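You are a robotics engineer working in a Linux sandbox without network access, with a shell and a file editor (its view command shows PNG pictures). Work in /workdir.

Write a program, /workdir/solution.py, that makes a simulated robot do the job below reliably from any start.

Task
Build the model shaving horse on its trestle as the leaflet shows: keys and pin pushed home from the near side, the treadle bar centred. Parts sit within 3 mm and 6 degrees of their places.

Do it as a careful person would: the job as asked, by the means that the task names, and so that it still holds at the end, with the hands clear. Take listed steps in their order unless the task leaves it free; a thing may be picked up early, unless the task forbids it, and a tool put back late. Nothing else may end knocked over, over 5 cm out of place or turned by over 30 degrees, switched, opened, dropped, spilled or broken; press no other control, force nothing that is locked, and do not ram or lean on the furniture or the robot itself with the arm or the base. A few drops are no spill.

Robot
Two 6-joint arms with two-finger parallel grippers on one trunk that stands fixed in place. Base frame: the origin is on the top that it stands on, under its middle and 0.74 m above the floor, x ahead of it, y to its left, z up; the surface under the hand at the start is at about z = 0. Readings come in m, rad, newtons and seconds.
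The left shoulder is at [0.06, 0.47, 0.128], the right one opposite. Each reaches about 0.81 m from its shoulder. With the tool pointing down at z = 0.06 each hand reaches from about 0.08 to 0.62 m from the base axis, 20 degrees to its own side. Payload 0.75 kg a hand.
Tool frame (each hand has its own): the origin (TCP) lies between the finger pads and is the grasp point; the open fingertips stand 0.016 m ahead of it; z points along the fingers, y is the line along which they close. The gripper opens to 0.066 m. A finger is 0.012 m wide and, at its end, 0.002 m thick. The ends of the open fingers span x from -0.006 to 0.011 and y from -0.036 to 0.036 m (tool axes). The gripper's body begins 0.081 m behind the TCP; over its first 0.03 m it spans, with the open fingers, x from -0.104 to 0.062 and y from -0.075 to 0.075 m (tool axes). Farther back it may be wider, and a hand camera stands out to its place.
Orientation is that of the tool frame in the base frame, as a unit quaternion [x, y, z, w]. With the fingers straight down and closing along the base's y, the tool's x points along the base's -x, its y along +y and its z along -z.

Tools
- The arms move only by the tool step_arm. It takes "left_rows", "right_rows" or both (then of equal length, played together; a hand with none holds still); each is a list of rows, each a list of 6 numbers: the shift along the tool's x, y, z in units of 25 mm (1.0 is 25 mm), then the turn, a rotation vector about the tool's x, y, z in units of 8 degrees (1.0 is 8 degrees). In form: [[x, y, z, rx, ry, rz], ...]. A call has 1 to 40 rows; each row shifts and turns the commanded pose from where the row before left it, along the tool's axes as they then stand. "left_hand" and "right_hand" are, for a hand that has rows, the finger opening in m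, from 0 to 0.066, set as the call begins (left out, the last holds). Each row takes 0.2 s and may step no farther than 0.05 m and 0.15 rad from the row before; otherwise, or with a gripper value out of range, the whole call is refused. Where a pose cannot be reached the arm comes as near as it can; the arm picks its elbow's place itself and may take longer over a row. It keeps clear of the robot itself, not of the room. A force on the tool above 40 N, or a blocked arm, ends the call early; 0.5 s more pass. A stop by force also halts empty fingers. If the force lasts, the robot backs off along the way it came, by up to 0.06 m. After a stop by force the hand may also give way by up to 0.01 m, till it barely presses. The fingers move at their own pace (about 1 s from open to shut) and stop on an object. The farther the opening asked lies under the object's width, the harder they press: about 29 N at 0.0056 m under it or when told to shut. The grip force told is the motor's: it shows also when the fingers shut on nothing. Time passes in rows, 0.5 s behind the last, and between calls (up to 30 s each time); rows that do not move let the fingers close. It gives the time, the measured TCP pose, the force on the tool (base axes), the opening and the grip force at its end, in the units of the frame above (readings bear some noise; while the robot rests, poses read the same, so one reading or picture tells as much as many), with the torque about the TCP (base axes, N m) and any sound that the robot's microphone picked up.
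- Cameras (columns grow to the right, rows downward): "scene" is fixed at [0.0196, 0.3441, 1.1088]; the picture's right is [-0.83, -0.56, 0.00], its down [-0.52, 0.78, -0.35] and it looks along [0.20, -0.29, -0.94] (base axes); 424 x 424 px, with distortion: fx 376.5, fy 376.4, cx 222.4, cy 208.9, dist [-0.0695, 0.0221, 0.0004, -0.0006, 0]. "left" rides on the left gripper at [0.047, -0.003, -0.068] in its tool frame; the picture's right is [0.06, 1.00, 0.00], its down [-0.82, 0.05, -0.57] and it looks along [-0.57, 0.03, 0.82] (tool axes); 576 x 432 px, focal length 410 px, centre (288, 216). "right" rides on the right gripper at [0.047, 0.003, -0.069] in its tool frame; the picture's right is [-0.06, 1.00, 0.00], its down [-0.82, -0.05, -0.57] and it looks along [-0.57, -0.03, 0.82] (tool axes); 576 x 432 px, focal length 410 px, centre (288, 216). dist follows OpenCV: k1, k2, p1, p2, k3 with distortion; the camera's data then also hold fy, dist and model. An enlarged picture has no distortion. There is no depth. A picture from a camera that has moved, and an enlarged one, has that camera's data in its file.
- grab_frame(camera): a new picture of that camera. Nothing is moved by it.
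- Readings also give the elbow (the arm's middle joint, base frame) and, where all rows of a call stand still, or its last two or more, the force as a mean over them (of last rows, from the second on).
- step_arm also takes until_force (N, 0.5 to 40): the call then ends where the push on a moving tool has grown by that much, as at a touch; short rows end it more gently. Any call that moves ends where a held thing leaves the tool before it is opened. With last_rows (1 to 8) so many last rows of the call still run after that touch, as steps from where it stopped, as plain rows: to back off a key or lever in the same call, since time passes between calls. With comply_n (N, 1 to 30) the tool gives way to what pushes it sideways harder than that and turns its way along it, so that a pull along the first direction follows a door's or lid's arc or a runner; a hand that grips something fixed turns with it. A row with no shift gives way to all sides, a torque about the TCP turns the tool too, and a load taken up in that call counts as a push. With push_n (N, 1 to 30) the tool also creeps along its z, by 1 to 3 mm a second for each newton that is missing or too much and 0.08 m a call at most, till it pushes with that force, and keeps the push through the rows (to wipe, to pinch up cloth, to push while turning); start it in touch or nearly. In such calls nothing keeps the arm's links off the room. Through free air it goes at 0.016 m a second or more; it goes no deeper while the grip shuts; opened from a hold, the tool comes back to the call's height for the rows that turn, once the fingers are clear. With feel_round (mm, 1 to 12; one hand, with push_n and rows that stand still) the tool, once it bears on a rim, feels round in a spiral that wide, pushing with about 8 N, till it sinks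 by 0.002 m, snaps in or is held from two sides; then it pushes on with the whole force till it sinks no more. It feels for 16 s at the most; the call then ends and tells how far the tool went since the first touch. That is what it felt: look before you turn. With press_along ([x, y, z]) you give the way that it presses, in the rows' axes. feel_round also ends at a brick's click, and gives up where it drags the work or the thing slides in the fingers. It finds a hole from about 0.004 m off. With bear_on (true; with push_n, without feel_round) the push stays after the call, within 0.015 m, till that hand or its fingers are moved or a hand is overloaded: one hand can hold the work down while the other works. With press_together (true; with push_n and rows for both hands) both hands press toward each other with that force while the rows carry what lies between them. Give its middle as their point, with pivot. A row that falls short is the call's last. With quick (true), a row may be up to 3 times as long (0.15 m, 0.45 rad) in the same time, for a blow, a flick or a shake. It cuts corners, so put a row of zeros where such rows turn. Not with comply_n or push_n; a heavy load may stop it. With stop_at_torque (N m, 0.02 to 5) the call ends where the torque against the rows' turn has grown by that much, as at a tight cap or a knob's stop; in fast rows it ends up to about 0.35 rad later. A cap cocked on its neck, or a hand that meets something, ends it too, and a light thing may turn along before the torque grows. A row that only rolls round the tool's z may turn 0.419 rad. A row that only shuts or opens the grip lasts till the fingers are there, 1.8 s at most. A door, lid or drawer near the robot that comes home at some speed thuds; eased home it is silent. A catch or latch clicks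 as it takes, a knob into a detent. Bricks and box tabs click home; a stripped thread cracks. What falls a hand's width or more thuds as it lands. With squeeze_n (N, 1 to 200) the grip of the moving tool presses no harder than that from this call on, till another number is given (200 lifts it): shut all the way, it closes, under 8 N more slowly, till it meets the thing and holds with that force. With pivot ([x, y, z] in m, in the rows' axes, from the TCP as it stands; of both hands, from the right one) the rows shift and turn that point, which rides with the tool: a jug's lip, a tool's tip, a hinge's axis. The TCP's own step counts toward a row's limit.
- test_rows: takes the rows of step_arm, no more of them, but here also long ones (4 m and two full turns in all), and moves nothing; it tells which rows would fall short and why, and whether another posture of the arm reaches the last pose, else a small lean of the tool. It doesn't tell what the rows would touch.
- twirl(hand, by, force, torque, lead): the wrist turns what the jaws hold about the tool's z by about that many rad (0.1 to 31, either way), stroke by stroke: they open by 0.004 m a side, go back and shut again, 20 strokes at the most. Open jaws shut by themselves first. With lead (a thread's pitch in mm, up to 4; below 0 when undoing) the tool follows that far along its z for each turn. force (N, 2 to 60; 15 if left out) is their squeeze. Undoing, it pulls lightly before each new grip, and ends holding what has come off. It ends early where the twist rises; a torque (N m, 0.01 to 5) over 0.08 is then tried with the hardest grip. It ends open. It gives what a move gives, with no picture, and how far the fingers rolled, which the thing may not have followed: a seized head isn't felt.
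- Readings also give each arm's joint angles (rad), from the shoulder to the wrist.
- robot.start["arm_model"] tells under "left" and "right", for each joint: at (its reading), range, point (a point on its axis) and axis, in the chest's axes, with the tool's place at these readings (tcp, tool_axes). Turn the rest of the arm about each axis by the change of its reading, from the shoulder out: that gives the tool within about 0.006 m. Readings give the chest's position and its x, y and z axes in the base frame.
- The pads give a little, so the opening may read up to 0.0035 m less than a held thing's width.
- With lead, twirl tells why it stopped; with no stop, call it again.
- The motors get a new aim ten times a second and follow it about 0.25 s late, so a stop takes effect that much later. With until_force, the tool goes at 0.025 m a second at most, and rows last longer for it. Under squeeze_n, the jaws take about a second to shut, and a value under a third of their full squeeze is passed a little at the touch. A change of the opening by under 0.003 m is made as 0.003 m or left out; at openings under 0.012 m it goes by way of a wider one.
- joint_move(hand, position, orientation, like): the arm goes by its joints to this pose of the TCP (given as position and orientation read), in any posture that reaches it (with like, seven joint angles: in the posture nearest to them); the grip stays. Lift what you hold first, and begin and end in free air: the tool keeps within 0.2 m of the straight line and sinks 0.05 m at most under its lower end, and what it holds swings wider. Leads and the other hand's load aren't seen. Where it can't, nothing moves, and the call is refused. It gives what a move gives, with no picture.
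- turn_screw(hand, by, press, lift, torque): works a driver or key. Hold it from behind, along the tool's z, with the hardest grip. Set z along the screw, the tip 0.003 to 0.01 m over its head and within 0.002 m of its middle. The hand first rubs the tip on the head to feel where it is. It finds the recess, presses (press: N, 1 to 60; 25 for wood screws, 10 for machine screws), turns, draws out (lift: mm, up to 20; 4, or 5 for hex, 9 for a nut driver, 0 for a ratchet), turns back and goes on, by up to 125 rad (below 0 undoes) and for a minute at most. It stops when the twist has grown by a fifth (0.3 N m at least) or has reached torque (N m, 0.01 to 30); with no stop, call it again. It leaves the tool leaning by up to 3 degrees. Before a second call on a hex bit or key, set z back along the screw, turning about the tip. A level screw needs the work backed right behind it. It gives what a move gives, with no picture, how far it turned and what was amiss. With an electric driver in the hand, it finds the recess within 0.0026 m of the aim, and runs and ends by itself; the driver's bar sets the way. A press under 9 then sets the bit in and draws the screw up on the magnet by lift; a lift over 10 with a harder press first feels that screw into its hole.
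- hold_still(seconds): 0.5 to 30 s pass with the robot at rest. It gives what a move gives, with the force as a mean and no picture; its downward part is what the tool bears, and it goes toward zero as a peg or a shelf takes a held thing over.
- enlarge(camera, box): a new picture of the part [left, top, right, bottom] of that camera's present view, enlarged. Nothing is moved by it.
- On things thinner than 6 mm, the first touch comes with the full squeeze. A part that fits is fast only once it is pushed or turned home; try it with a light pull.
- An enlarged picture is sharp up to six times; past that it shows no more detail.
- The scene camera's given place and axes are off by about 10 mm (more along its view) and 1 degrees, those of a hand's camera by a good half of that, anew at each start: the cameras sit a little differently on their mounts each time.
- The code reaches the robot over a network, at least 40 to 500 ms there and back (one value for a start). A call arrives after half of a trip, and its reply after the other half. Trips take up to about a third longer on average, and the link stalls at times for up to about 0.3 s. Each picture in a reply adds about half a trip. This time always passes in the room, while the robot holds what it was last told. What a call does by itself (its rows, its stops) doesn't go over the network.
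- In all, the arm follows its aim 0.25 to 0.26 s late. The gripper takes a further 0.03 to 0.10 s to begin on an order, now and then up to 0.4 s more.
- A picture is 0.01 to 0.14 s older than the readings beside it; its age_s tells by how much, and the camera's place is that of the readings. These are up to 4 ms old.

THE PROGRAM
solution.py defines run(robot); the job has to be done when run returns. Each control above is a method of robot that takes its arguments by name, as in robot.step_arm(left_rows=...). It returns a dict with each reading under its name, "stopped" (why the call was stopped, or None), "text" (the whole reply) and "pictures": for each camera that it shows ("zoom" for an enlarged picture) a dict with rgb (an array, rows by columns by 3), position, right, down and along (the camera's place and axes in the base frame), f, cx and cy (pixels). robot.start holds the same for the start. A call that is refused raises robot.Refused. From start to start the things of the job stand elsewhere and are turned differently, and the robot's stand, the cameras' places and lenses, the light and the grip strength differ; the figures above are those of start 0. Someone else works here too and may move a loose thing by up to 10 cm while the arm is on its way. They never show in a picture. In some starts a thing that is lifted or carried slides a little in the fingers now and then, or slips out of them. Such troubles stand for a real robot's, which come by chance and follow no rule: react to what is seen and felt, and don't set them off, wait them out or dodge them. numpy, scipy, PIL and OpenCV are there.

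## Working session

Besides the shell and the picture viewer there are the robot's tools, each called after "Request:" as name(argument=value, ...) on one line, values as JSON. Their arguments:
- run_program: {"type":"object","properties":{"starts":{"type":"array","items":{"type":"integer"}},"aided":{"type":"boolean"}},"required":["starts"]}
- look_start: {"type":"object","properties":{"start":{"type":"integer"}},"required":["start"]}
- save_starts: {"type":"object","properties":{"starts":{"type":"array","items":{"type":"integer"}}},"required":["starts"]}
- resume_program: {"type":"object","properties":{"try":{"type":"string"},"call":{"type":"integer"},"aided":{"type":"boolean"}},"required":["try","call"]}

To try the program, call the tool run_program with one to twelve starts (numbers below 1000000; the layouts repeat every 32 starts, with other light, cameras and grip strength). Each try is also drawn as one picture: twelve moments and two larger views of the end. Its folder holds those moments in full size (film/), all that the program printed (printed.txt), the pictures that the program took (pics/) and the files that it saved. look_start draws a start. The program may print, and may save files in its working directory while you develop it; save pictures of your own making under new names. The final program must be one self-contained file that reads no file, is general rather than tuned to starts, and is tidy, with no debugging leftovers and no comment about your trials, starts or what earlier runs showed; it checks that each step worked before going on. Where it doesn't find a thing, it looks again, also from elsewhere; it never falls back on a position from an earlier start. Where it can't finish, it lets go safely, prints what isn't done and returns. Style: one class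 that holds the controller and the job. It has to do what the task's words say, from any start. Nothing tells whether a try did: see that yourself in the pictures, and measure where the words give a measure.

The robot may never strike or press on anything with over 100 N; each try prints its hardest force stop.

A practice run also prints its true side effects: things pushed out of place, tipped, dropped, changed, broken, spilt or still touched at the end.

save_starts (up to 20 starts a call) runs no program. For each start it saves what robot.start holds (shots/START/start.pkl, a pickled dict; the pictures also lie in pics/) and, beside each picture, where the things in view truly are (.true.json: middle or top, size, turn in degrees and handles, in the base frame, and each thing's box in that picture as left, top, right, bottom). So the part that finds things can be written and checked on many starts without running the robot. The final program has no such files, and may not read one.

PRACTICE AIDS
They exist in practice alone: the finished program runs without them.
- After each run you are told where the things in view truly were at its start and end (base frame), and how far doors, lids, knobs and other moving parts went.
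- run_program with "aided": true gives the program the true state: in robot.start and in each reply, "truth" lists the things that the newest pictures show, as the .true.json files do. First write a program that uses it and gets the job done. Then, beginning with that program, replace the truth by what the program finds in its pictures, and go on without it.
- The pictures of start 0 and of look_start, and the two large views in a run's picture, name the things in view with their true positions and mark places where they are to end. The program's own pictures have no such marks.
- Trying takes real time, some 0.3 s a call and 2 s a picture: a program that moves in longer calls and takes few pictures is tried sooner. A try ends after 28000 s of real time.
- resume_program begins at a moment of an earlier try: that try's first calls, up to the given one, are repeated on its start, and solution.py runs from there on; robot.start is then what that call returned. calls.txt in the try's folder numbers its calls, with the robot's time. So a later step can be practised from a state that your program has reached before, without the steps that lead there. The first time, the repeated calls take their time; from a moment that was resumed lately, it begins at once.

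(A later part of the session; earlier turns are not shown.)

```bash
cd /workdir && cat src/a_*.py src/b_*.py
```

```text
"""Build the model shaving horse on its trestle.

Every part is found by matching its solid model to the hand cameras' pictures.
A held part and the place it goes to are measured in the same picture, so the
arms' own errors drop out before each fit is made.
"""
import functools
import itertools
from types import SimpleNamespace as Record

import cv2
import numpy as np
from scipy.linalg import block_diag
from scipy.optimize import least_squares
from scipy.spatial import ConvexHull
from scipy.spatial.distance import cdist
from scipy.spatial.transform import Rotation

MM = 0.001
DEG = np.pi / 180
X, Y, Z = np.eye(3)


# ---------------------------------------------------------------- poses

def pose(position=(0, 0, 0), rotation=np.eye(3)):
    """4 x 4 poses from positions and rotation matrices."""
    result = np.zeros(np.broadcast_shapes(np.shape(position)[:-1], rotation.shape[:-2]) + (4, 4))
    result[..., :3, :3], result[..., :3, 3], result[..., 3, 3] = rotation, position, 1
    return result


def skew(v):
    return np.array([[0, -v[2], v[1]], [v[2], 0, -v[0]], [-v[1], v[0], 0]])


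def turn(vector):
    """The rotation matrix of a rotation vector."""
    return cv2.Rodrigues(np.asarray(vector, float))[0]


def spin(axis, angles):
    """Rotation matrices about one axis."""
    angles, cross = np.asarray(angles)[..., None, None], skew(axis)
    return np.eye(3) + np.sin(angles) * cross + (1 - np.cos(angles)) * (cross @ cross)


def turn_vector(rotation):
    return Rotation.from_matrix(rotation).as_rotvec()


def inverse(frame):
    back = np.swapaxes(frame[..., :3, :3], -1, -2)
    return pose(-(back @ frame[..., :3, 3:])[..., 0], back)


def place(frame, points):
    """Points of a frame in outer axes; a stack of frames gives a stack of point sets."""
    origin = frame[:3, 3] if frame.ndim == 2 else frame[..., None, :3, 3]
    return np.asarray(points, float) @ np.swapaxes(frame[..., :3, :3], -1, -2) + origin


def flat_pose(x, y, yaw, z=0.0):
    return pose((x, y, z), spin(Z, yaw))


def yaw_of(frame):
    return np.arctan2(frame[1, 0], frame[0, 0])


def wrap(angle):
    return (angle + np.pi) % (2 * np.pi) - np.pi


def unit(vectors):
    vectors = np.asarray(vectors, float)
    return vectors / (np.linalg.norm(vectors, axis=-1, keepdims=True) + 1e-12)


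def shifted(frame, shift):
    return pose(frame[..., :3, 3] + shift, frame[..., :3, :3])


def gap_between(a, b):
    """Distance and angle between two poses."""
    twist = twist_between(a, b)
    return np.linalg.norm(twist[..., :3], axis=-1), np.linalg.norm(twist[..., 3:], axis=-1)


def nudged(frame, twist):
    """The pose moved by a shift and a turn about its own origin, both in outer axes."""
    return pose(frame[:3, 3] + twist[:3], turn(twist[3:]) @ frame[:3, :3])


def twist_between(start, end):
    turned = turn_vector(end[..., :3, :3] @ np.swapaxes(start[..., :3, :3], -1, -2))
    return np.concatenate([end[..., :3, 3] - start[..., :3, 3], turned], -1)


def turned(axis, degrees):
    return pose(rotation=spin(axis, np.multiply(degrees, DEG)))


def at(x=0.0, y=0.0, z=0.0):
    """A shift given in mm."""
    return pose(np.array([x, y, z]) * MM)


# ---------------------------------------------------------------- solid models (drawn in mm)

def rectangle(width, depth, x=0.0, y=0.0):
    return np.array([[1, 1], [-1, 1], [-1, -1], [1, -1]]) * [width / 2, depth / 2] + [x, y]


def circle(diameter, x=0.0, y=0.0, corners=16):
    angles = np.arange(corners) * 2 * np.pi / corners
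    return np.c_[np.cos(angles), np.sin(angles)] * diameter / 2 + [x, y]


def inset(outline, by):
    """A convex, anticlockwise outline with all its sides moved inward."""
    along = unit(np.roll(outline, -1, 0) - outline)
    inward = np.c_[-along[:, 1], along[:, 0]]
    before = np.roll(inward, 1, 0)
    return outline + by * (inward + before) / (1 + np.sum(inward * before, 1))[:, None]


def superellipse(width, depth, corners=24):
    rim = circle(2, corners=corners).round(9)
    return np.sign(rim) * np.abs(rim) ** 0.6 * [width / 2, depth / 2]


def loft(sections, stuff=None, axis='z'):
    """A piece through (height, outline) sections; with no stuff it is a hole.

    Along y, outlines are drawn in x and z.
    """
    rings = np.array([np.c_[outline, np.full(len(outline), height)] for height, outline in sections]) * MM
    if axis == 'y':
        rings = rings[:, ::-1][:, :, [0, 2, 1]]
    return Record(rings=rings, stuff=stuff)


def prism(outline, low, high, stuff=None, chamfers=(0, 0), axis='z'):
    """A straight piece with chamfered ends; a hole's chamfers widen it."""
    sections = [(low + chamfers[0], outline), (high - chamfers[1], outline)]
    side = 1 if stuff else -1
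    if chamfers[0]:
        sections.insert(0, (low, inset(outline, side * chamfers[0])))
    if chamfers[1]:
        sections.append((high, inset(outline, side * chamfers[1])))
    return loft(sections, stuff, axis)


def bore(outline, near, far, sink=0.0):
    """A hole along y, countersunk at its near end."""
    return prism(outline, near, far, None, (sink, 0), 'y')


def piece_edges(piece):
    """The edges of a piece, as their two ends and the normals of the two faces beside them."""
    rings = piece.rings
    after = np.roll(rings, -1, 1)
    sides = unit(np.cross(after[1:] - rings[:-1], rings[1:] - after[:-1])) * (1 if piece.stuff else -1)
    caps = [np.broadcast_to(way * unit(np.cross(ring, np.roll(ring, -1, 0)).sum(0)), (1,) + ring.shape)
            for way, ring in ((-1, rings[0]), (1, rings[-1]))]
    faces = np.concatenate([caps[0], sides, caps[1]])
    around = np.stack([rings, after, faces[:-1], faces[1:]], 2)
    lengthwise = np.stack([rings[:-1], rings[1:], sides, np.roll(sides, 1, 1)], 2)
    return np.concatenate([around.reshape(-1, 4, 3), lengthwise.reshape(-1, 4, 3)])


def bounding_planes(points):
    equations = ConvexHull(points).equations
    return equations[np.unique(equations.round(5), axis=0, return_index=True)[1]]


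def solid(*pieces, spacing=0.6 * MM, steps=1):
    """A model made of convex pieces and holes, with samples along its edges and boxes that cover it in steps."""
    edges = np.concatenate([piece_edges(piece) for piece in pieces])
    counts = np.maximum(1, np.linalg.norm(edges[:, 1] - edges[:, 0], axis=1) // spacing).astype(int)
    share = np.concatenate([(np.arange(n) + 0.5) / n for n in counts])[:, None]
    edges = np.repeat(edges, counts, 0)
    cells, signs = [], []
    for piece in pieces:
        spans = [piece.rings] if piece.stuff else [piece.rings[i:i + 2] for i in range(len(piece.rings) - 1)]
        cells += [bounding_planes(span.reshape(-1, 3)) for span in spans]
        signs += [1.0 if piece.stuff else -1.0] * len(spans)
    corners = np.concatenate([piece.rings.reshape(-1, 3) for piece in pieces if piece.stuff])
    middle = (corners.min(0) + corners.max(0)) / 2
    layers = [piece.rings for piece in pieces if piece.stuff] if steps == 1 else [
        np.linspace(*piece.rings, steps + 1)[k:k + 2] for piece in pieces for k in range(steps)]
    bounds = np.array([[rings.min((0, 1)), rings.max((0, 1))] for rings in layers])
    return Record(pieces=pieces, corners=corners, middle=middle, spacing=spacing, bounds=bounds,
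                  stuffs=sorted({piece.stuff for piece in pieces} - {None}),
                  radius=np.linalg.norm(corners - middle, axis=1).max(),
                  points=edges[:, 0] + share * (edges[:, 1] - edges[:, 0]),
                  tangents=unit(edges[:, 1] - edges[:, 0]), normals=edges[:, 2:],
                  sharp=np.sum(edges[:, 2] * edges[:, 3], 1) < np.cos(35 * DEG),
                  rank=np.arange(len(edges)) * 0.6180339887 % 1,
                  planes=np.concatenate(cells), signs=np.array(signs),
                  starts=np.cumsum([0] + [len(cell) for cell in cells[:-1]]))


def thickness(model, frame, eye, points):
    """How much of a model's material lies between the eye and each point."""
    back = inverse(frame)
    eye = place(back, eye)
    rays = place(back, points) - eye
    lengths = np.linalg.norm(rays, axis=1)
    rays = rays / lengths[:, None]
    near = np.linalg.norm(np.cross(rays, model.middle - eye), axis=1) < model.radius
    result = np.zeros(len(points))
    if near.any():
        slope = (rays[near] @ model.planes[:, :3].T).astype(np.float32)
        slope[slope == 0] = 1e-12
        reach = -(model.planes[:, :3] @ eye + model.planes[:, 3]).astype(np.float32) / slope
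        enter = np.maximum.reduceat(np.where(slope < 0, reach, 0), model.starts, 1)
        leave = np.minimum.reduceat(np.where(slope > 0, reach, 9), model.starts, 1)
        chords = np.minimum(leave, lengths[near, None]) - np.maximum(enter, 0)
        result[near] = np.maximum(chords, 0) @ model.signs
    return result


def covering_balls(model):
    """Balls (x, y, z and radius) that together hold a model."""
    balls = []
    for low, high in model.bounds:
        counts = np.ceil((high - low) / np.clip((high - low).min(), 8 * MM, 0.12 * model.radius + 8 * MM) - 0.01)
        cell = (high - low) / counts
        balls += [[*low + (np.array(index) + 0.5) * cell, np.linalg.norm(cell) / 2] for index in np.ndindex(*counts.astype(int))]
    return np.array(balls)


# ---------------------------------------------------------------- the kit

@functools.lru_cache(16)
def fingers(gap):
    """Both fingers at an opening, in the tool frame, with the middle of their ends on its z."""
    half = gap / MM / 2
    return solid(*[loft([(-45, rectangle(40.6, 19.5, -0.9, side * (half + 12.8))),
                         (16, rectangle(10, 1.4, 0, side * (half + 0.7)))], 'dark') for side in (-1, 1)])


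def tenon(low, high, key_height, stuff):
    """A tenon with a bevelled top and the hole for its key."""
    shaft = rectangle(17.9, 14)
    return (loft([(low, shaft), (high - 2, shaft), (high, rectangle(14.2, 14))], stuff),
            bore(rectangle(8.6, 12, 0, key_height), -7, 7, 0.9))


def kind(name, *pieces, lies=(), same=(), alike=(), mark=None, tip=(0, 0, 0), grips=(), holds=(), floor=0.0, **options):
    """A kind of thing.

    lies: turns that lay it down in the ways it can rest; same: turns that leave it unchanged;
    alike: turns that nearly do; mark: a point, and an axis to view it along, that tells those apart;
    tip: the point that meets its hole or peg; grips: point, closing axis, width and cost of each place to take it;
    holds and floor: the names of the things that may rest on it, and at what height.
    """
    model = solid(*pieces, **options)
    rests = []
    for lying in lies or [np.eye(4)]:
        corners = place(lying, model.corners)
        rests.append(shifted(lying, -np.r_[place(lying, model.middle)[:2], corners[:, 2].min()]))
    return Record(name=name, model=model, stuff=pieces[0].stuff, rests=rests, same=np.array([np.eye(4), *same]),
                  alike=[np.eye(4), *alike], mark=mark, tip=np.multiply(tip, MM), grips=grips, holds=holds, floor=floor * MM,
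                  balls=covering_balls(model) if grips else None)


UPRIGHT, HALF_TURN = np.eye(4), turned(Z, 180)
ROLLS = turned(Y, np.arange(15, 360, 15))
ON_A_SIDE = [turned(Y, 90), turned(X, 90)]
KEY_SLOPE = turned(X, -5)

TRESTLE = kind(
    'trestle', prism(rectangle(410, 130), 0, 16, 'walnut', (0, 1.5)),
    *[loft([(16, circle(11.6, a * 185.1, b * 44.7)), (85, circle(14.4, a * 161.3, b * 17.5))], 'maple')
      for a in (-1, 1) for b in (-1, 1)],
    prism(rectangle(376, 48.2, -2.5), 85, 106, 'maple'),
    *[prism(rectangle(length, 14.5, x), 85, 106) for x, length in ((-155, 18.6), (-95, 18.6), (-27.7, 41.5))],
    *[prism(circle(7.8, x), 106, 128, 'walnut', (0, 1.4)) for x in (116, 144)], alike=[HALF_TURN], spacing=1.0 * MM)
LEAFLET = kind('leaflet', loft([(0, rectangle(420, 193)), (265, rectangle(420, 3, 0, 56))], 'paper'),
               spacing=2.0 * MM, steps=8)
BLOCK = kind('slotted block', prism(rectangle(180, 70), 0, 24, 'walnut', (0, 1.5)),
             *[prism(rectangle(length, 15.5, x), 8, 24) for x, length in ((-60, 19.5), (0, 19.5), (60, 27.5))],
             alike=[HALF_TURN], holds=['lever'], floor=8, spacing=1.0 * MM)
PIN_REST = kind('pin rest', *[prism(rectangle(200, 8, 0, y), 0, 12, 'maple') for y in (-16, 16)],
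                *[prism(rectangle(8, 24, x), 0, 8, 'maple') for x in (-94, 94)],
                holds=['pin', 'treadle bar', 'key'], floor=11, spacing=1.0 * MM)
RISER = kind(
    'riser', prism(rectangle(17.9, 14.1), 0, 16, 'cherry'), prism(rectangle(29.9, 41.9), 16, 45.6, 'cherry'),
    *tenon(45.6, 90, 71.4, 'cherry'), lies=[UPRIGHT, *ON_A_SIDE], alike=[HALF_TURN], mark=((0, 0, 71), Y),
    grips=[((0, 0, 78), Y, 14, 0), ((0, 0, 78), X, 18, 0), ((0, 0, 35), X, 30, 0.1), ((0, 0, 35), Y, 42, 0.1)])
BRIDGE = kind(
    'bridge', prism(rectangle(219.4, 43.6), 0.5, 19.7, 'maple'),
    *[prism(rectangle(length, 14.4, x), 0.5, 19.7) for x, length in ((-85, 18.5), (-25, 18.5), (35, 31))],
    bore(circle(8.4, 35, 10), -21.8, -7.2, 1.4), bore(circle(8.4, 35, 10), 7.2, 21.8),
    lies=[UPRIGHT, turned(X, 90)], alike=[HALF_TURN], tip=(-55, 0, 0),
    grips=[((-45, 0, 10), Y, 44, 0), ((-20, 0, 10), Y, 44, 0.8), ((0, 0, 10), Y, 44, 1.5)])
LEVER = kind(
    'lever', loft([(0, rectangle(20, 14)), (3, rectangle(25.8, 14)), (148.8, rectangle(25.8, 14))], 'maple'),
    *tenon(148.8, 195, 176.3, 'maple'), bore(circle(8.4, 0, 127.5), -7, 7, 1.4), bore(circle(9.5, 0, 24), -7, 7, 1.2),
    lies=[UPRIGHT, *ON_A_SIDE], alike=[HALF_TURN], mark=((0, 0, 176), Y),
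    grips=[((0, 0, 172), Y, 14, 0), ((0, 0, 172), X, 18, 0.2)])
HEAD = kind(
    'head', prism(np.array([(33, 14), (17, 24), (-33, 24), (-33, -24), (17, -24), (33, -14)]), 0, 22, 'walnut', (2, 2)),
    prism(rectangle(18.6, 14.4, -13.2), 0, 22), alike=[HALF_TURN], tip=(-13, 0, 0), grips=[((-4, 0, 11), Y, 48, 0)])
SEAT = kind('seat', prism(superellipse(58, 92), 0, 14, 'cherry', (2, 2)),
            *[prism(circle(8.4, x), 0, 14) for x in (-14, 14)], same=[HALF_TURN], grips=[((0, 0, 7), X, 58, 0)])
PAD = kind('pad', prism(superellipse(54, 84), 0, 15, 'leather', (3.5, 3.5)),
           same=[HALF_TURN], grips=[((0, 0, 7.5), X, 54, 0)])
KEY = kind('key', loft([(-28, rectangle(7.9, 14.6)), (28, rectangle(7.9, 4.8))], 'walnut', 'y'),
           lies=[KEY_SLOPE, turned(Y, 90)], same=[turned(Y, 180)], alike=[HALF_TURN @ turned(X, 10)],
           mark=((0, 0, 0), X), tip=(0, 28, 0),
           grips=[((0, -22, 0), X, 8, 0), ((0, -14, 0), X, 8, 0.5), ((0, -20, 0), Z, 13, 0.8)])
PIN = kind('pin', prism(circle(14), -36.5, -19.5, 'brass', (1.6, 0), 'y'),
           loft([(-19.5, circle(7.9)), (30.2, circle(7.9)), (36.5, circle(3.4))], 'brass', 'y'),
           same=ROLLS, alike=[HALF_TURN], tip=(0, 36, 0), grips=[((0, -30, 0), X, 14, 0), ((0, -8, 0), X, 8, 0.5)])
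BAR = kind('treadle bar', prism(circle(8.9), -60, 60, 'walnut', (1.5, 1.5), 'y'),
           same=[*ROLLS, HALF_TURN, *(HALF_TURN @ ROLLS)], grips=[((0, y, 0), X, 9, 0) for y in (-54, -20, 20, 54)])
KIT = (TRESTLE, LEAFLET, BRIDGE, BLOCK, PIN_REST, LEVER, SEAT, HEAD, PAD, RISER, RISER, BAR, PIN, KEY, KEY, KEY)


def step(kind, on, seat, way, gates, borne, watched, rise=0.0, pauses=(), home=1.2, play=(0.4, 0.3, 0.3, 0.4, 0.4, 0.4)):
    """A step of the leaflet: a part goes to its seat on an earlier step's part (0 is the trestle), along a way.

    Depths are distances from the seat. The part meets a new hole at each of the gates, stays up by itself from the
    depth borne on, is looked at where its tip is at the depth watched, may be taken anew at the pauses, and is in its
    place from the depth home on. It enters higher by the rise, and sits with a play in mm and degrees.
    """
    return Record(kind=kind, on=on, seat=seat, way=way, gates=np.multiply(gates, MM), borne=borne * MM,
                  watched=watched * MM, rise=rise * MM, ends=np.multiply([0, *pauses], MM), home=home * MM,
                  play=np.multiply(play, np.repeat([MM, DEG], 3)))


def key_step(on, height):
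    return step(KEY, on, at(0, 3, height) @ KEY_SLOPE, Y, [38], 16, 38, rise=2.5, home=2.5, play=(0.4, 2, 0.5, 1, 2, 1.5))


LEAFLET_STEPS = (
    *[step(RISER, 0, at(x, 0, 90.8), -Z, [15.2], 8, 25) for x in (-155, -95)],
    step(BRIDGE, 0, at(-70, 0, 136.1), -Z, [44.2], 34, 25, play=(0.5, 0.3, 0.6, 0.4, 1, 0.3)),
    key_step(1, 70.3), key_step(2, 70.3),
    step(LEVER, 0, at(-34.6, 0, 17), -Z, [139, 89], 120, 114, play=(1.5, 0.3, 1.5, 0.3, 1, 0.6)),
    step(PIN, 3, at(35, -2.3, 10), Y, [56], 30, 56, pauses=(12, 26), play=(0.3, 1, 0.3, 0.5, 0, 0.5)),
    step(BAR, 6, at(0, 0, 24), Y, [67], 46, 7, pauses=(10, 20, 31, 42), play=(0.3, 1.5, 0.5, 1.5, 0, 1.5)),
    step(HEAD, 6, at(13.2, 0, 148.8), -Z, [46.2], 36, 30, play=(0.4, 0.3, 0.4, 0.7, 1, 1)), key_step(6, 175.3),
    step(SEAT, 0, at(130, 0, 106), -Z, [22], 14, 15), step(PAD, 0, at(130, 0, 120), -Z, [8], 4, 8))
```

```bash
cd /workdir && cat src/c_*.py
```

```text
# ---------------------------------------------------------------- pictures

def lens_of(picture):
    return dict(focal=picture['f'], centre=np.array([picture['cx'], picture['cy']]) - 0.5,
                size=np.array(np.shape(picture['rgb'])[1::-1]))


def make_view(picture):
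    """A hand camera's picture, with the camera's pose as given."""
    rgb = np.asarray(picture['rgb'])
    axes = Rotation.from_matrix(np.c_[picture['right'], picture['down'], picture['along']]).as_matrix()
    return Record(rgb=rgb, tone=cv2.GaussianBlur(np.sqrt(rgb.astype(np.float32) + 8), (0, 0), 0.7), **lens_of(picture),
                  frame=pose(picture['position'], axes), blockers=[], balls=None, freedoms=())


def project(view, points):
    """Pixels and depths of points."""
    local = (points - view.frame[:3, 3]) @ view.frame[:3, :3]
    depth = np.maximum(local[..., 2], 0.005)
    return local[..., :2] / depth[..., None] * view.focal + view.centre, depth


def point_at(view, pixels, height):
    """Where the rays of pixels meet the level plane at a height."""
    rays = (pixels - view.centre) / view.focal @ view.frame[:3, :2].T + view.frame[:3, 2]
    return view.frame[:3, 3] + rays * (height - view.frame[2, 3]) / np.minimum(rays[..., 2:], -0.05)


def in_picture(view, pixels, margin=3):
    return np.all((pixels >= margin) & (pixels < view.size - 1 - margin), axis=-1)


def lookup(image, pixels):
    pixels = pixels.astype(np.float32)
    return cv2.remap(image, pixels[..., 0], pixels[..., 1], cv2.INTER_LINEAR, borderMode=cv2.BORDER_REPLICATE)


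def in_sight(eye, points, centres, radii):
    """Which points no ball hides from the eye."""
    lengths = np.linalg.norm(points - eye, axis=1)[:, None]
    along = unit(points - eye) @ (centres - eye).T
    nearest = np.clip(along, 0, lengths)
    return np.all(np.sum((centres - eye) ** 2, 1) - 2 * along * nearest + nearest ** 2 > radii ** 2, 1)


def visible_edges(view, model, frame, others=(), pitch=4.0):
    """Samples of the edges that a model shows in a view, with their normals in the picture."""
    eye = view.frame[:3, 3]
    sight = place(inverse(frame), eye) - model.points
    facing = np.einsum('nkj,nj->nk', model.normals, sight) > 0
    outline = facing[:, 0] != facing[:, 1]
    density = np.linalg.norm(np.cross(model.tangents, sight), axis=1) / np.sum(sight ** 2, 1)
    index = np.flatnonzero((outline | (facing.all(1) & model.sharp))
                           & (model.rank < density * view.focal * model.spacing / pitch))
    points = place(frame, model.points[index])
    pixels, depth = project(view, points)
    keep = in_picture(view, pixels) & (depth > 0.03)
    for other, other_frame in [(model, frame), *others, *view.blockers]:
        keep[keep] = thickness(other, other_frame, eye, points[keep]) < 0.3 * MM
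    if view.balls:
        keep[keep] = in_sight(eye, points[keep], *view.balls)
    index, points, pixels = index[keep], points[keep], pixels[keep]
    along = unit(project(view, points + model.tangents[index] @ frame[:3, :3].T * 0.1 * MM)[0] - pixels)
    return Record(local=model.points[index], pixels=pixels, across=np.c_[-along[:, 1], along[:, 0]],
                  weight=np.where(outline[index], 1.0, 0.5))


def edge_peaks(view, edges, reach, count=4):
    """Offsets and strengths of the strongest picture edges across each sample."""
    steps = np.arange(-reach - 2, reach + 3)
    line = edges.pixels[:, None] + edges.across[:, None] * steps[:, None]
    along = edges.across[:, None, ::-1] * [1.5, -1.5]
    profile = sum(lookup(view.tone, line + side * along) for side in (-1, 0, 1)) / 3
    slope = np.linalg.norm(profile[:, 2:] - profile[:, :-2], axis=2)
    before, here, after = slope[:, :-2], slope[:, 1:-1], slope[:, 2:]
    strength = np.where((here >= before) & (here > after), here, 0)
    offset = steps[2:-2] + np.clip(0.5 * (before - after) / np.minimum(before - 2 * here + after, -1e-6), -0.5, 0.5)
    best = np.argsort(-strength, 1)[:, :count]
    strength = np.maximum(np.take_along_axis(strength, best, 1) - 0.12, 0)
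    return np.take_along_axis(offset, best, 1), strength ** 2 / (strength ** 2 + 0.35 ** 2)


def edge_shifts(view, frame, edges):
    """Where samples are, how far each has moved across its edge, and how a shift moves it further."""
    points = place(frame, edges.local)
    pixels, depth = project(view, points)
    slant = np.sum(edges.across * (pixels - view.centre), 1) / view.focal
    pull = np.c_[edges.across, -slant] @ view.frame[:3, :3].T * (view.focal / depth)[:, None]
    return points, np.sum((pixels - edges.pixels) * edges.across, 1), pull


def freedom(centre, shift, angle, axes=np.eye(3)):
    """A way in which poses may be off: spreads of shifts along, and of turns about, axes through a centre."""
    return Record(centre=np.array(centre), basis=block_diag(axes * shift, axes * angle))


def moved(frame, freedom, amounts):
    """A pose moved within a freedom by so many of its spreads."""
    twist = freedom.basis @ amounts
    return pose(freedom.centre + twist[:3], turn(twist[3:])) @ shifted(frame, -freedom.centre)


def body(model, frame, *freedoms):
    return Record(model=model, frame=frame, freedoms=freedoms)


def changed(record, **fields):
    return Record(**{**vars(record), **fields})


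def fit(views, bodies, others=(), reach=10, start=None):
    """Move bodies and cameras, within their freedoms, till the bodies' edges lie on the pictures' edges.

    Gives the bodies' poses, the moved views, each freedom's covariance, and for each view and body
    how many edge samples are in sight and how many of them found an edge.
    """
    freedoms = list({id(each): each for item in [*views, *bodies] for each in item.freedoms}.values())
    slots = {id(each): slice(6 * k, 6 * k + 6) for k, each in enumerate(freedoms)}
    amounts, spread = np.zeros(6 * len(freedoms)) if start is None else start, reach / 2

    def now(item):
        frame = item.frame
        for each in reversed(item.freedoms):
            frame = moved(frame, each, amounts[slots[id(each)]])
        return frame

    while True:
        last, pairs = spread < 1.0, []
        hits, totals = np.zeros((2, len(views), len(bodies)))
        solids = [(item.model, now(item)) for item in bodies]
        for (v, view), k in itertools.product(enumerate(views), range(len(bodies))):
            view = changed(view, frame=now(view))
            edges = visible_edges(view, *solids[k], [*others, *solids[:k], *solids[k + 1:]])
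            if len(edges.local):
                pairs.append((v, k, edges) + edge_peaks(view, edges, int(2 * spread) + 2))
        for _ in range(5):
            information, push = np.eye(len(amounts)), -amounts
            cameras, frames = [changed(view, frame=now(view)) for view in views], [now(item) for item in bodies]
            for v, k, edges, offsets, strengths in pairs:
                points, shifts, pull = edge_shifts(cameras[v], frames[k], edges)
                rows = np.zeros((len(points), len(amounts)))
                for sign, item in ((1, bodies[k]), (-1, views[v])):
                    for each in item.freedoms:
                        rows[:, slots[id(each)]] += sign * np.c_[pull, np.cross(points - each.centre, pull)] @ each.basis
                misses = offsets - shifts[:, None]
                likely = strengths * np.exp(-0.5 * (misses / spread) ** 2)
                likely *= edges.weight[:, None] / (likely.sum(1, keepdims=True) + 0.25) * 0.3 / spread ** 2
                information += rows.T @ (rows * likely.sum(1)[:, None])
                push = push + rows.T @ np.sum(likely * misses, 1)
                hits[v, k] = edges.weight @ np.max(strengths * np.exp(-0.5 * (misses / 1.2) ** 2), 1)
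                totals[v, k] = edges.weight.sum()
            amounts = amounts + np.linalg.solve(information, push)
            spread = max(0.8, spread * 0.87)
        if last:
            covariance = np.linalg.inv(information)
            share = hits.sum() / max(totals.sum(), 5)
            return Record(frames=[now(item) for item in bodies], views=[changed(view, frame=now(view)) for view in views],
                          covariances=[each.basis @ covariance[slots[id(each)], slots[id(each)]] @ each.basis.T
                                       for each in freedoms],
                          amounts=amounts, hits=hits, shares=hits.sum(0) / np.maximum(totals.sum(0), 5), share=share,
                          merit=hits.sum() * share - 0.25 * amounts @ amounts)


def best_fit(views, bodies, others=(), reach=10, tries=1, enough=1.0):
    """The best of several fits that begin at poses strewn within the freedoms, or the first that is good enough."""
    random, best = np.random.default_rng(1), fit(views, bodies, others, reach)
    for attempt in range(1, tries):
        if best.share >= enough:
            break
        start = best.amounts * (attempt % 2) + random.uniform(0.2, 1.2) * random.normal(size=len(best.amounts))
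        best = max(best, fit(views, bodies, others, reach, start), key=lambda result: result.merit)
    return best


# ---------------------------------------------------------------- finding things by colour and outline

# Each stuff's colour against the table's, in the terms of log_colours, and its spreads.
STUFFS = {'table': ((0, 0, -0.1), (0.05, 0.04, 0.4)), 'maple': ((0.29, -0.25, 0.4), (0.045, 0.07, 0.38)),
          'cherry': ((0.53, -0.36, -0.2), (0.05, 0.08, 0.38)), 'walnut': ((0.47, -0.15, -0.45), (0.05, 0.075, 0.33)),
          'brass': ((0, -0.8, 0.15), (0.11, 0.25, 0.4)), 'leather': ((0, -0.37, 0.05), (0.04, 0.05, 0.25)),
          'dark': ((0.33, -0.08, -0.95), (0.04, 0.09, 0.35)), 'paper': ((0.35, -0.03, 0.6), (0.035, 0.06, 0.3))}


def log_colours(view):
    """Each pixel's purpleness, blueness and brightness; the first hardly changes with the light."""
    red, green, blue = cv2.split(np.log(cv2.GaussianBlur(view.rgb.astype(np.float32), (0, 0), 0.8) + 6))
    return cv2.merge([red - green + 0.7 * (blue - green), blue - green, green])


def table_colour(views):
    """The colour of the table, which is the greenest large surface in some views."""
    colours = np.concatenate([log_colours(view)[::6, ::6].reshape(-1, 3) for view in views])
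    return np.median(colours[colours[:, 0] < np.percentile(colours[:, 0], 10) + 0.1], 0)


def stuff_shares(view, table):
    """How likely each pixel is to show each stuff."""
    channels = cv2.split(log_colours(view) - np.float32(table))
    odds = {stuff: np.exp(-0.5 * sum(((channel - m) / s) ** 2 for channel, m, s in zip(channels, mean, spread)))
            / float(np.prod(spread)) for stuff, (mean, spread) in STUFFS.items()}
    total = sum(odds.values()) + 1
    return {stuff: each / total for stuff, each in odds.items()}


def scaled(view, scale, corner=(0, 0), size=None):
    """The lens of a view's picture when it is scaled and then cut from a corner."""
    return changed(view, focal=view.focal * scale, centre=(view.centre + 0.5) * scale - 0.5 - corner,
                   size=view.size * scale if size is None else size)


def sketch(view, model, frame):
    """A picture of a model in which each pixel holds the number of its stuff, from one on."""
    canvas = np.zeros(view.size[::-1], np.uint8)
    for piece in model.pieces:
        pixels, depth = project(view, place(frame, piece.rings.reshape(-1, 3)))
        if piece.stuff and depth.max() > 0.02:
            cv2.fillConvexPoly(canvas, cv2.convexHull(np.int32(np.clip(pixels, -30000, 30000) * 16)),
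                               1 + list(STUFFS).index(piece.stuff), shift=4)
    return canvas


def grown(mask, by):
    return cv2.dilate(mask.astype(np.uint8), cv2.getStructuringElement(cv2.MORPH_ELLIPSE, (2 * by + 1,) * 2)) > 0


def ground_points(view):
    """Where each pixel's ray meets the table's plane."""
    return point_at(view, np.mgrid[:view.size[0], :view.size[1]].T, 0.0)


def evidence(view, solids, limits):
    """For each stuff, where a view shows it and where another; left out is what solids cover or lies off limits."""
    ground = ground_points(view)[..., :2]
    covered = np.any((ground < limits[0]) | (ground > limits[1]), -1)
    for model, frame in [*solids, *view.blockers]:
        covered |= sketch(view, model, frame) > 0
    free = np.float32(~grown(covered, 3))
    shares = {stuff: share * free for stuff, share in stuff_shares(view, view.arm.table).items() if stuff != 'dark'}
    known = sum(shares.values())
    return {stuff: cv2.merge([share, known - share]) for stuff, share in shares.items()}


def patches_of(view, signs, kind):
    """The middles of the patches in a view that could be part of a thing of some kind."""
    _, _, stats, middles = cv2.connectedComponentsWithStats(np.uint8(signs[kind.stuff][..., 0] > 0.5))
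    points = point_at(view, middles[1:], 0.012)
    areas = stats[1:, cv2.CC_STAT_AREA] * (project(view, points)[1] / view.focal) ** 2
    whole = np.prod(np.sort(np.ptp(kind.model.corners, axis=0))[1:])
    return points[(areas > 0.06 * whole) & (areas < 3 * whole)]


def match_outline(view, signs, model, frames, slack):
    """Slide a model's outline, in each of some poses at one place, over a view's evidence.

    Gives for each pose the share of its area that is borne out, and where it then stands.
    """
    middle = place(frames, model.middle[None])[:, 0].mean(0)
    pixel, depth = project(view, middle)
    scale = min(1.0, 30 * depth / (model.radius * view.focal))
    half, slide = 44, int(slack * view.focal * scale / depth) + 1
    corner = np.round((pixel + 0.5) * scale) - half
    small = scaled(view, scale, corner, (2 * half, 2 * half))
    cut = np.c_[np.eye(2), slide - corner]
    patches = {stuff: cv2.warpAffine(cv2.resize(signs[stuff], None, fx=scale, fy=scale, interpolation=cv2.INTER_AREA),
                                     cut, (2 * (half + slide),) * 2) for stuff in model.stuffs}
    own = sum(patch[..., 0] for patch in patches.values())
    results = []
    for frame in frames:
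        drawn = sketch(small, model, frame)
        scores = -0.7 * cv2.matchTemplate(own, np.float32(grown(drawn, 4) & ~grown(drawn, 1)), cv2.TM_CCORR)
        for stuff, patch in patches.items():
            scores += cv2.matchTemplate(patch[..., 0] - patch[..., 1],
                                        np.float32(drawn == 1 + list(STUFFS).index(stuff)), cv2.TM_CCORR)
        _, score, _, where = cv2.minMaxLoc(scores)
        start = place(frame, model.middle)
        end = point_at(view, project(view, start)[0] + (np.array(where) - slide) / scale, start[2])
        results.append((score / max(np.count_nonzero(drawn), 1), shifted(frame, end - start)))
    return results


def turned_about_middle(model, frame, angles):
    middle = place(frame, model.middle)
    return pose(middle, spin(Z, angles)) @ shifted(frame, -middle)


def best_outline(view, signs, model, frame, slack):
    """The score and pose of the best match of a model near a pose, however it is turned about the upright."""
    for swing, step in ((180, 9), (18, 6), (6, 2)):
        frames = turned_about_middle(model, frame, np.arange(-swing, swing + 1, step) * DEG)
        score, frame = max(match_outline(view, signs, model, frames, slack), key=lambda result: result[0])
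        slack *= 0.4
    return score, frame


def agreement(views_and_signs, model, frame):
    """How far the colours in some views bear out a model at a pose, from -1 to 1."""
    score, area = 0.0, 0.0
    for view, sign in views_and_signs:
        drawn = sketch(view, model, frame)
        ring = grown(drawn, 7) & ~grown(drawn, 3)
        for stuff in model.stuffs:
            inside = sign[stuff][drawn == 1 + list(STUFFS).index(stuff)].sum(0)
            score += inside[0] - inside[1] - 0.7 * sign[stuff][ring, 0].sum()
            area += inside.sum()
    return score / (area + 60)


def cover_colour(views, signs, model, random):
    """The pose in which a model too large for any one view covers most of its own colours and least of others."""
    small = [scaled(view, 1 / 8, size=view.size // 8) for view in views]
    gains = [cv2.resize(sum(sign[stuff][..., 0] for stuff in model.stuffs) - sign['table'] @ np.float32([1, 0.25]),
                        view.size, interpolation=cv2.INTER_AREA) for view, sign in zip(small, signs)]

    def gain(place_and_yaw):
        frame = flat_pose(*place_and_yaw)
        return sum(each[sketch(view, model, frame) > 0].sum() for view, each in zip(small, gains))

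    spots = np.concatenate([point_at(view, np.argwhere(each.T > np.min([0.5, each.max() - 1e-6])), model.middle[2])
                            for view, each in zip(small, gains)])
    tries = np.c_[random.choice(spots[:, :2], 300), random.uniform(-np.pi, np.pi, 300)]
    for spread in 0.6 ** np.arange(7):
        best = np.array(sorted(tries, key=gain)[-5:])
        tries = np.r_[best, np.repeat(best, 10, 0) + spread * random.normal(0, (0.05, 0.08, 0.5), (50, 3))]
    return flat_pose(*best[-1])


def resting_freedom(model, frame, shift, yaw, height=0.0, tilt=0.0):
    return freedom(place(frame, model.middle), [shift, shift, height], [tilt, tilt, yaw])


def lens_freedom(view, shift, angle):
    return freedom(view.frame[:3, 3], shift, angle)
```

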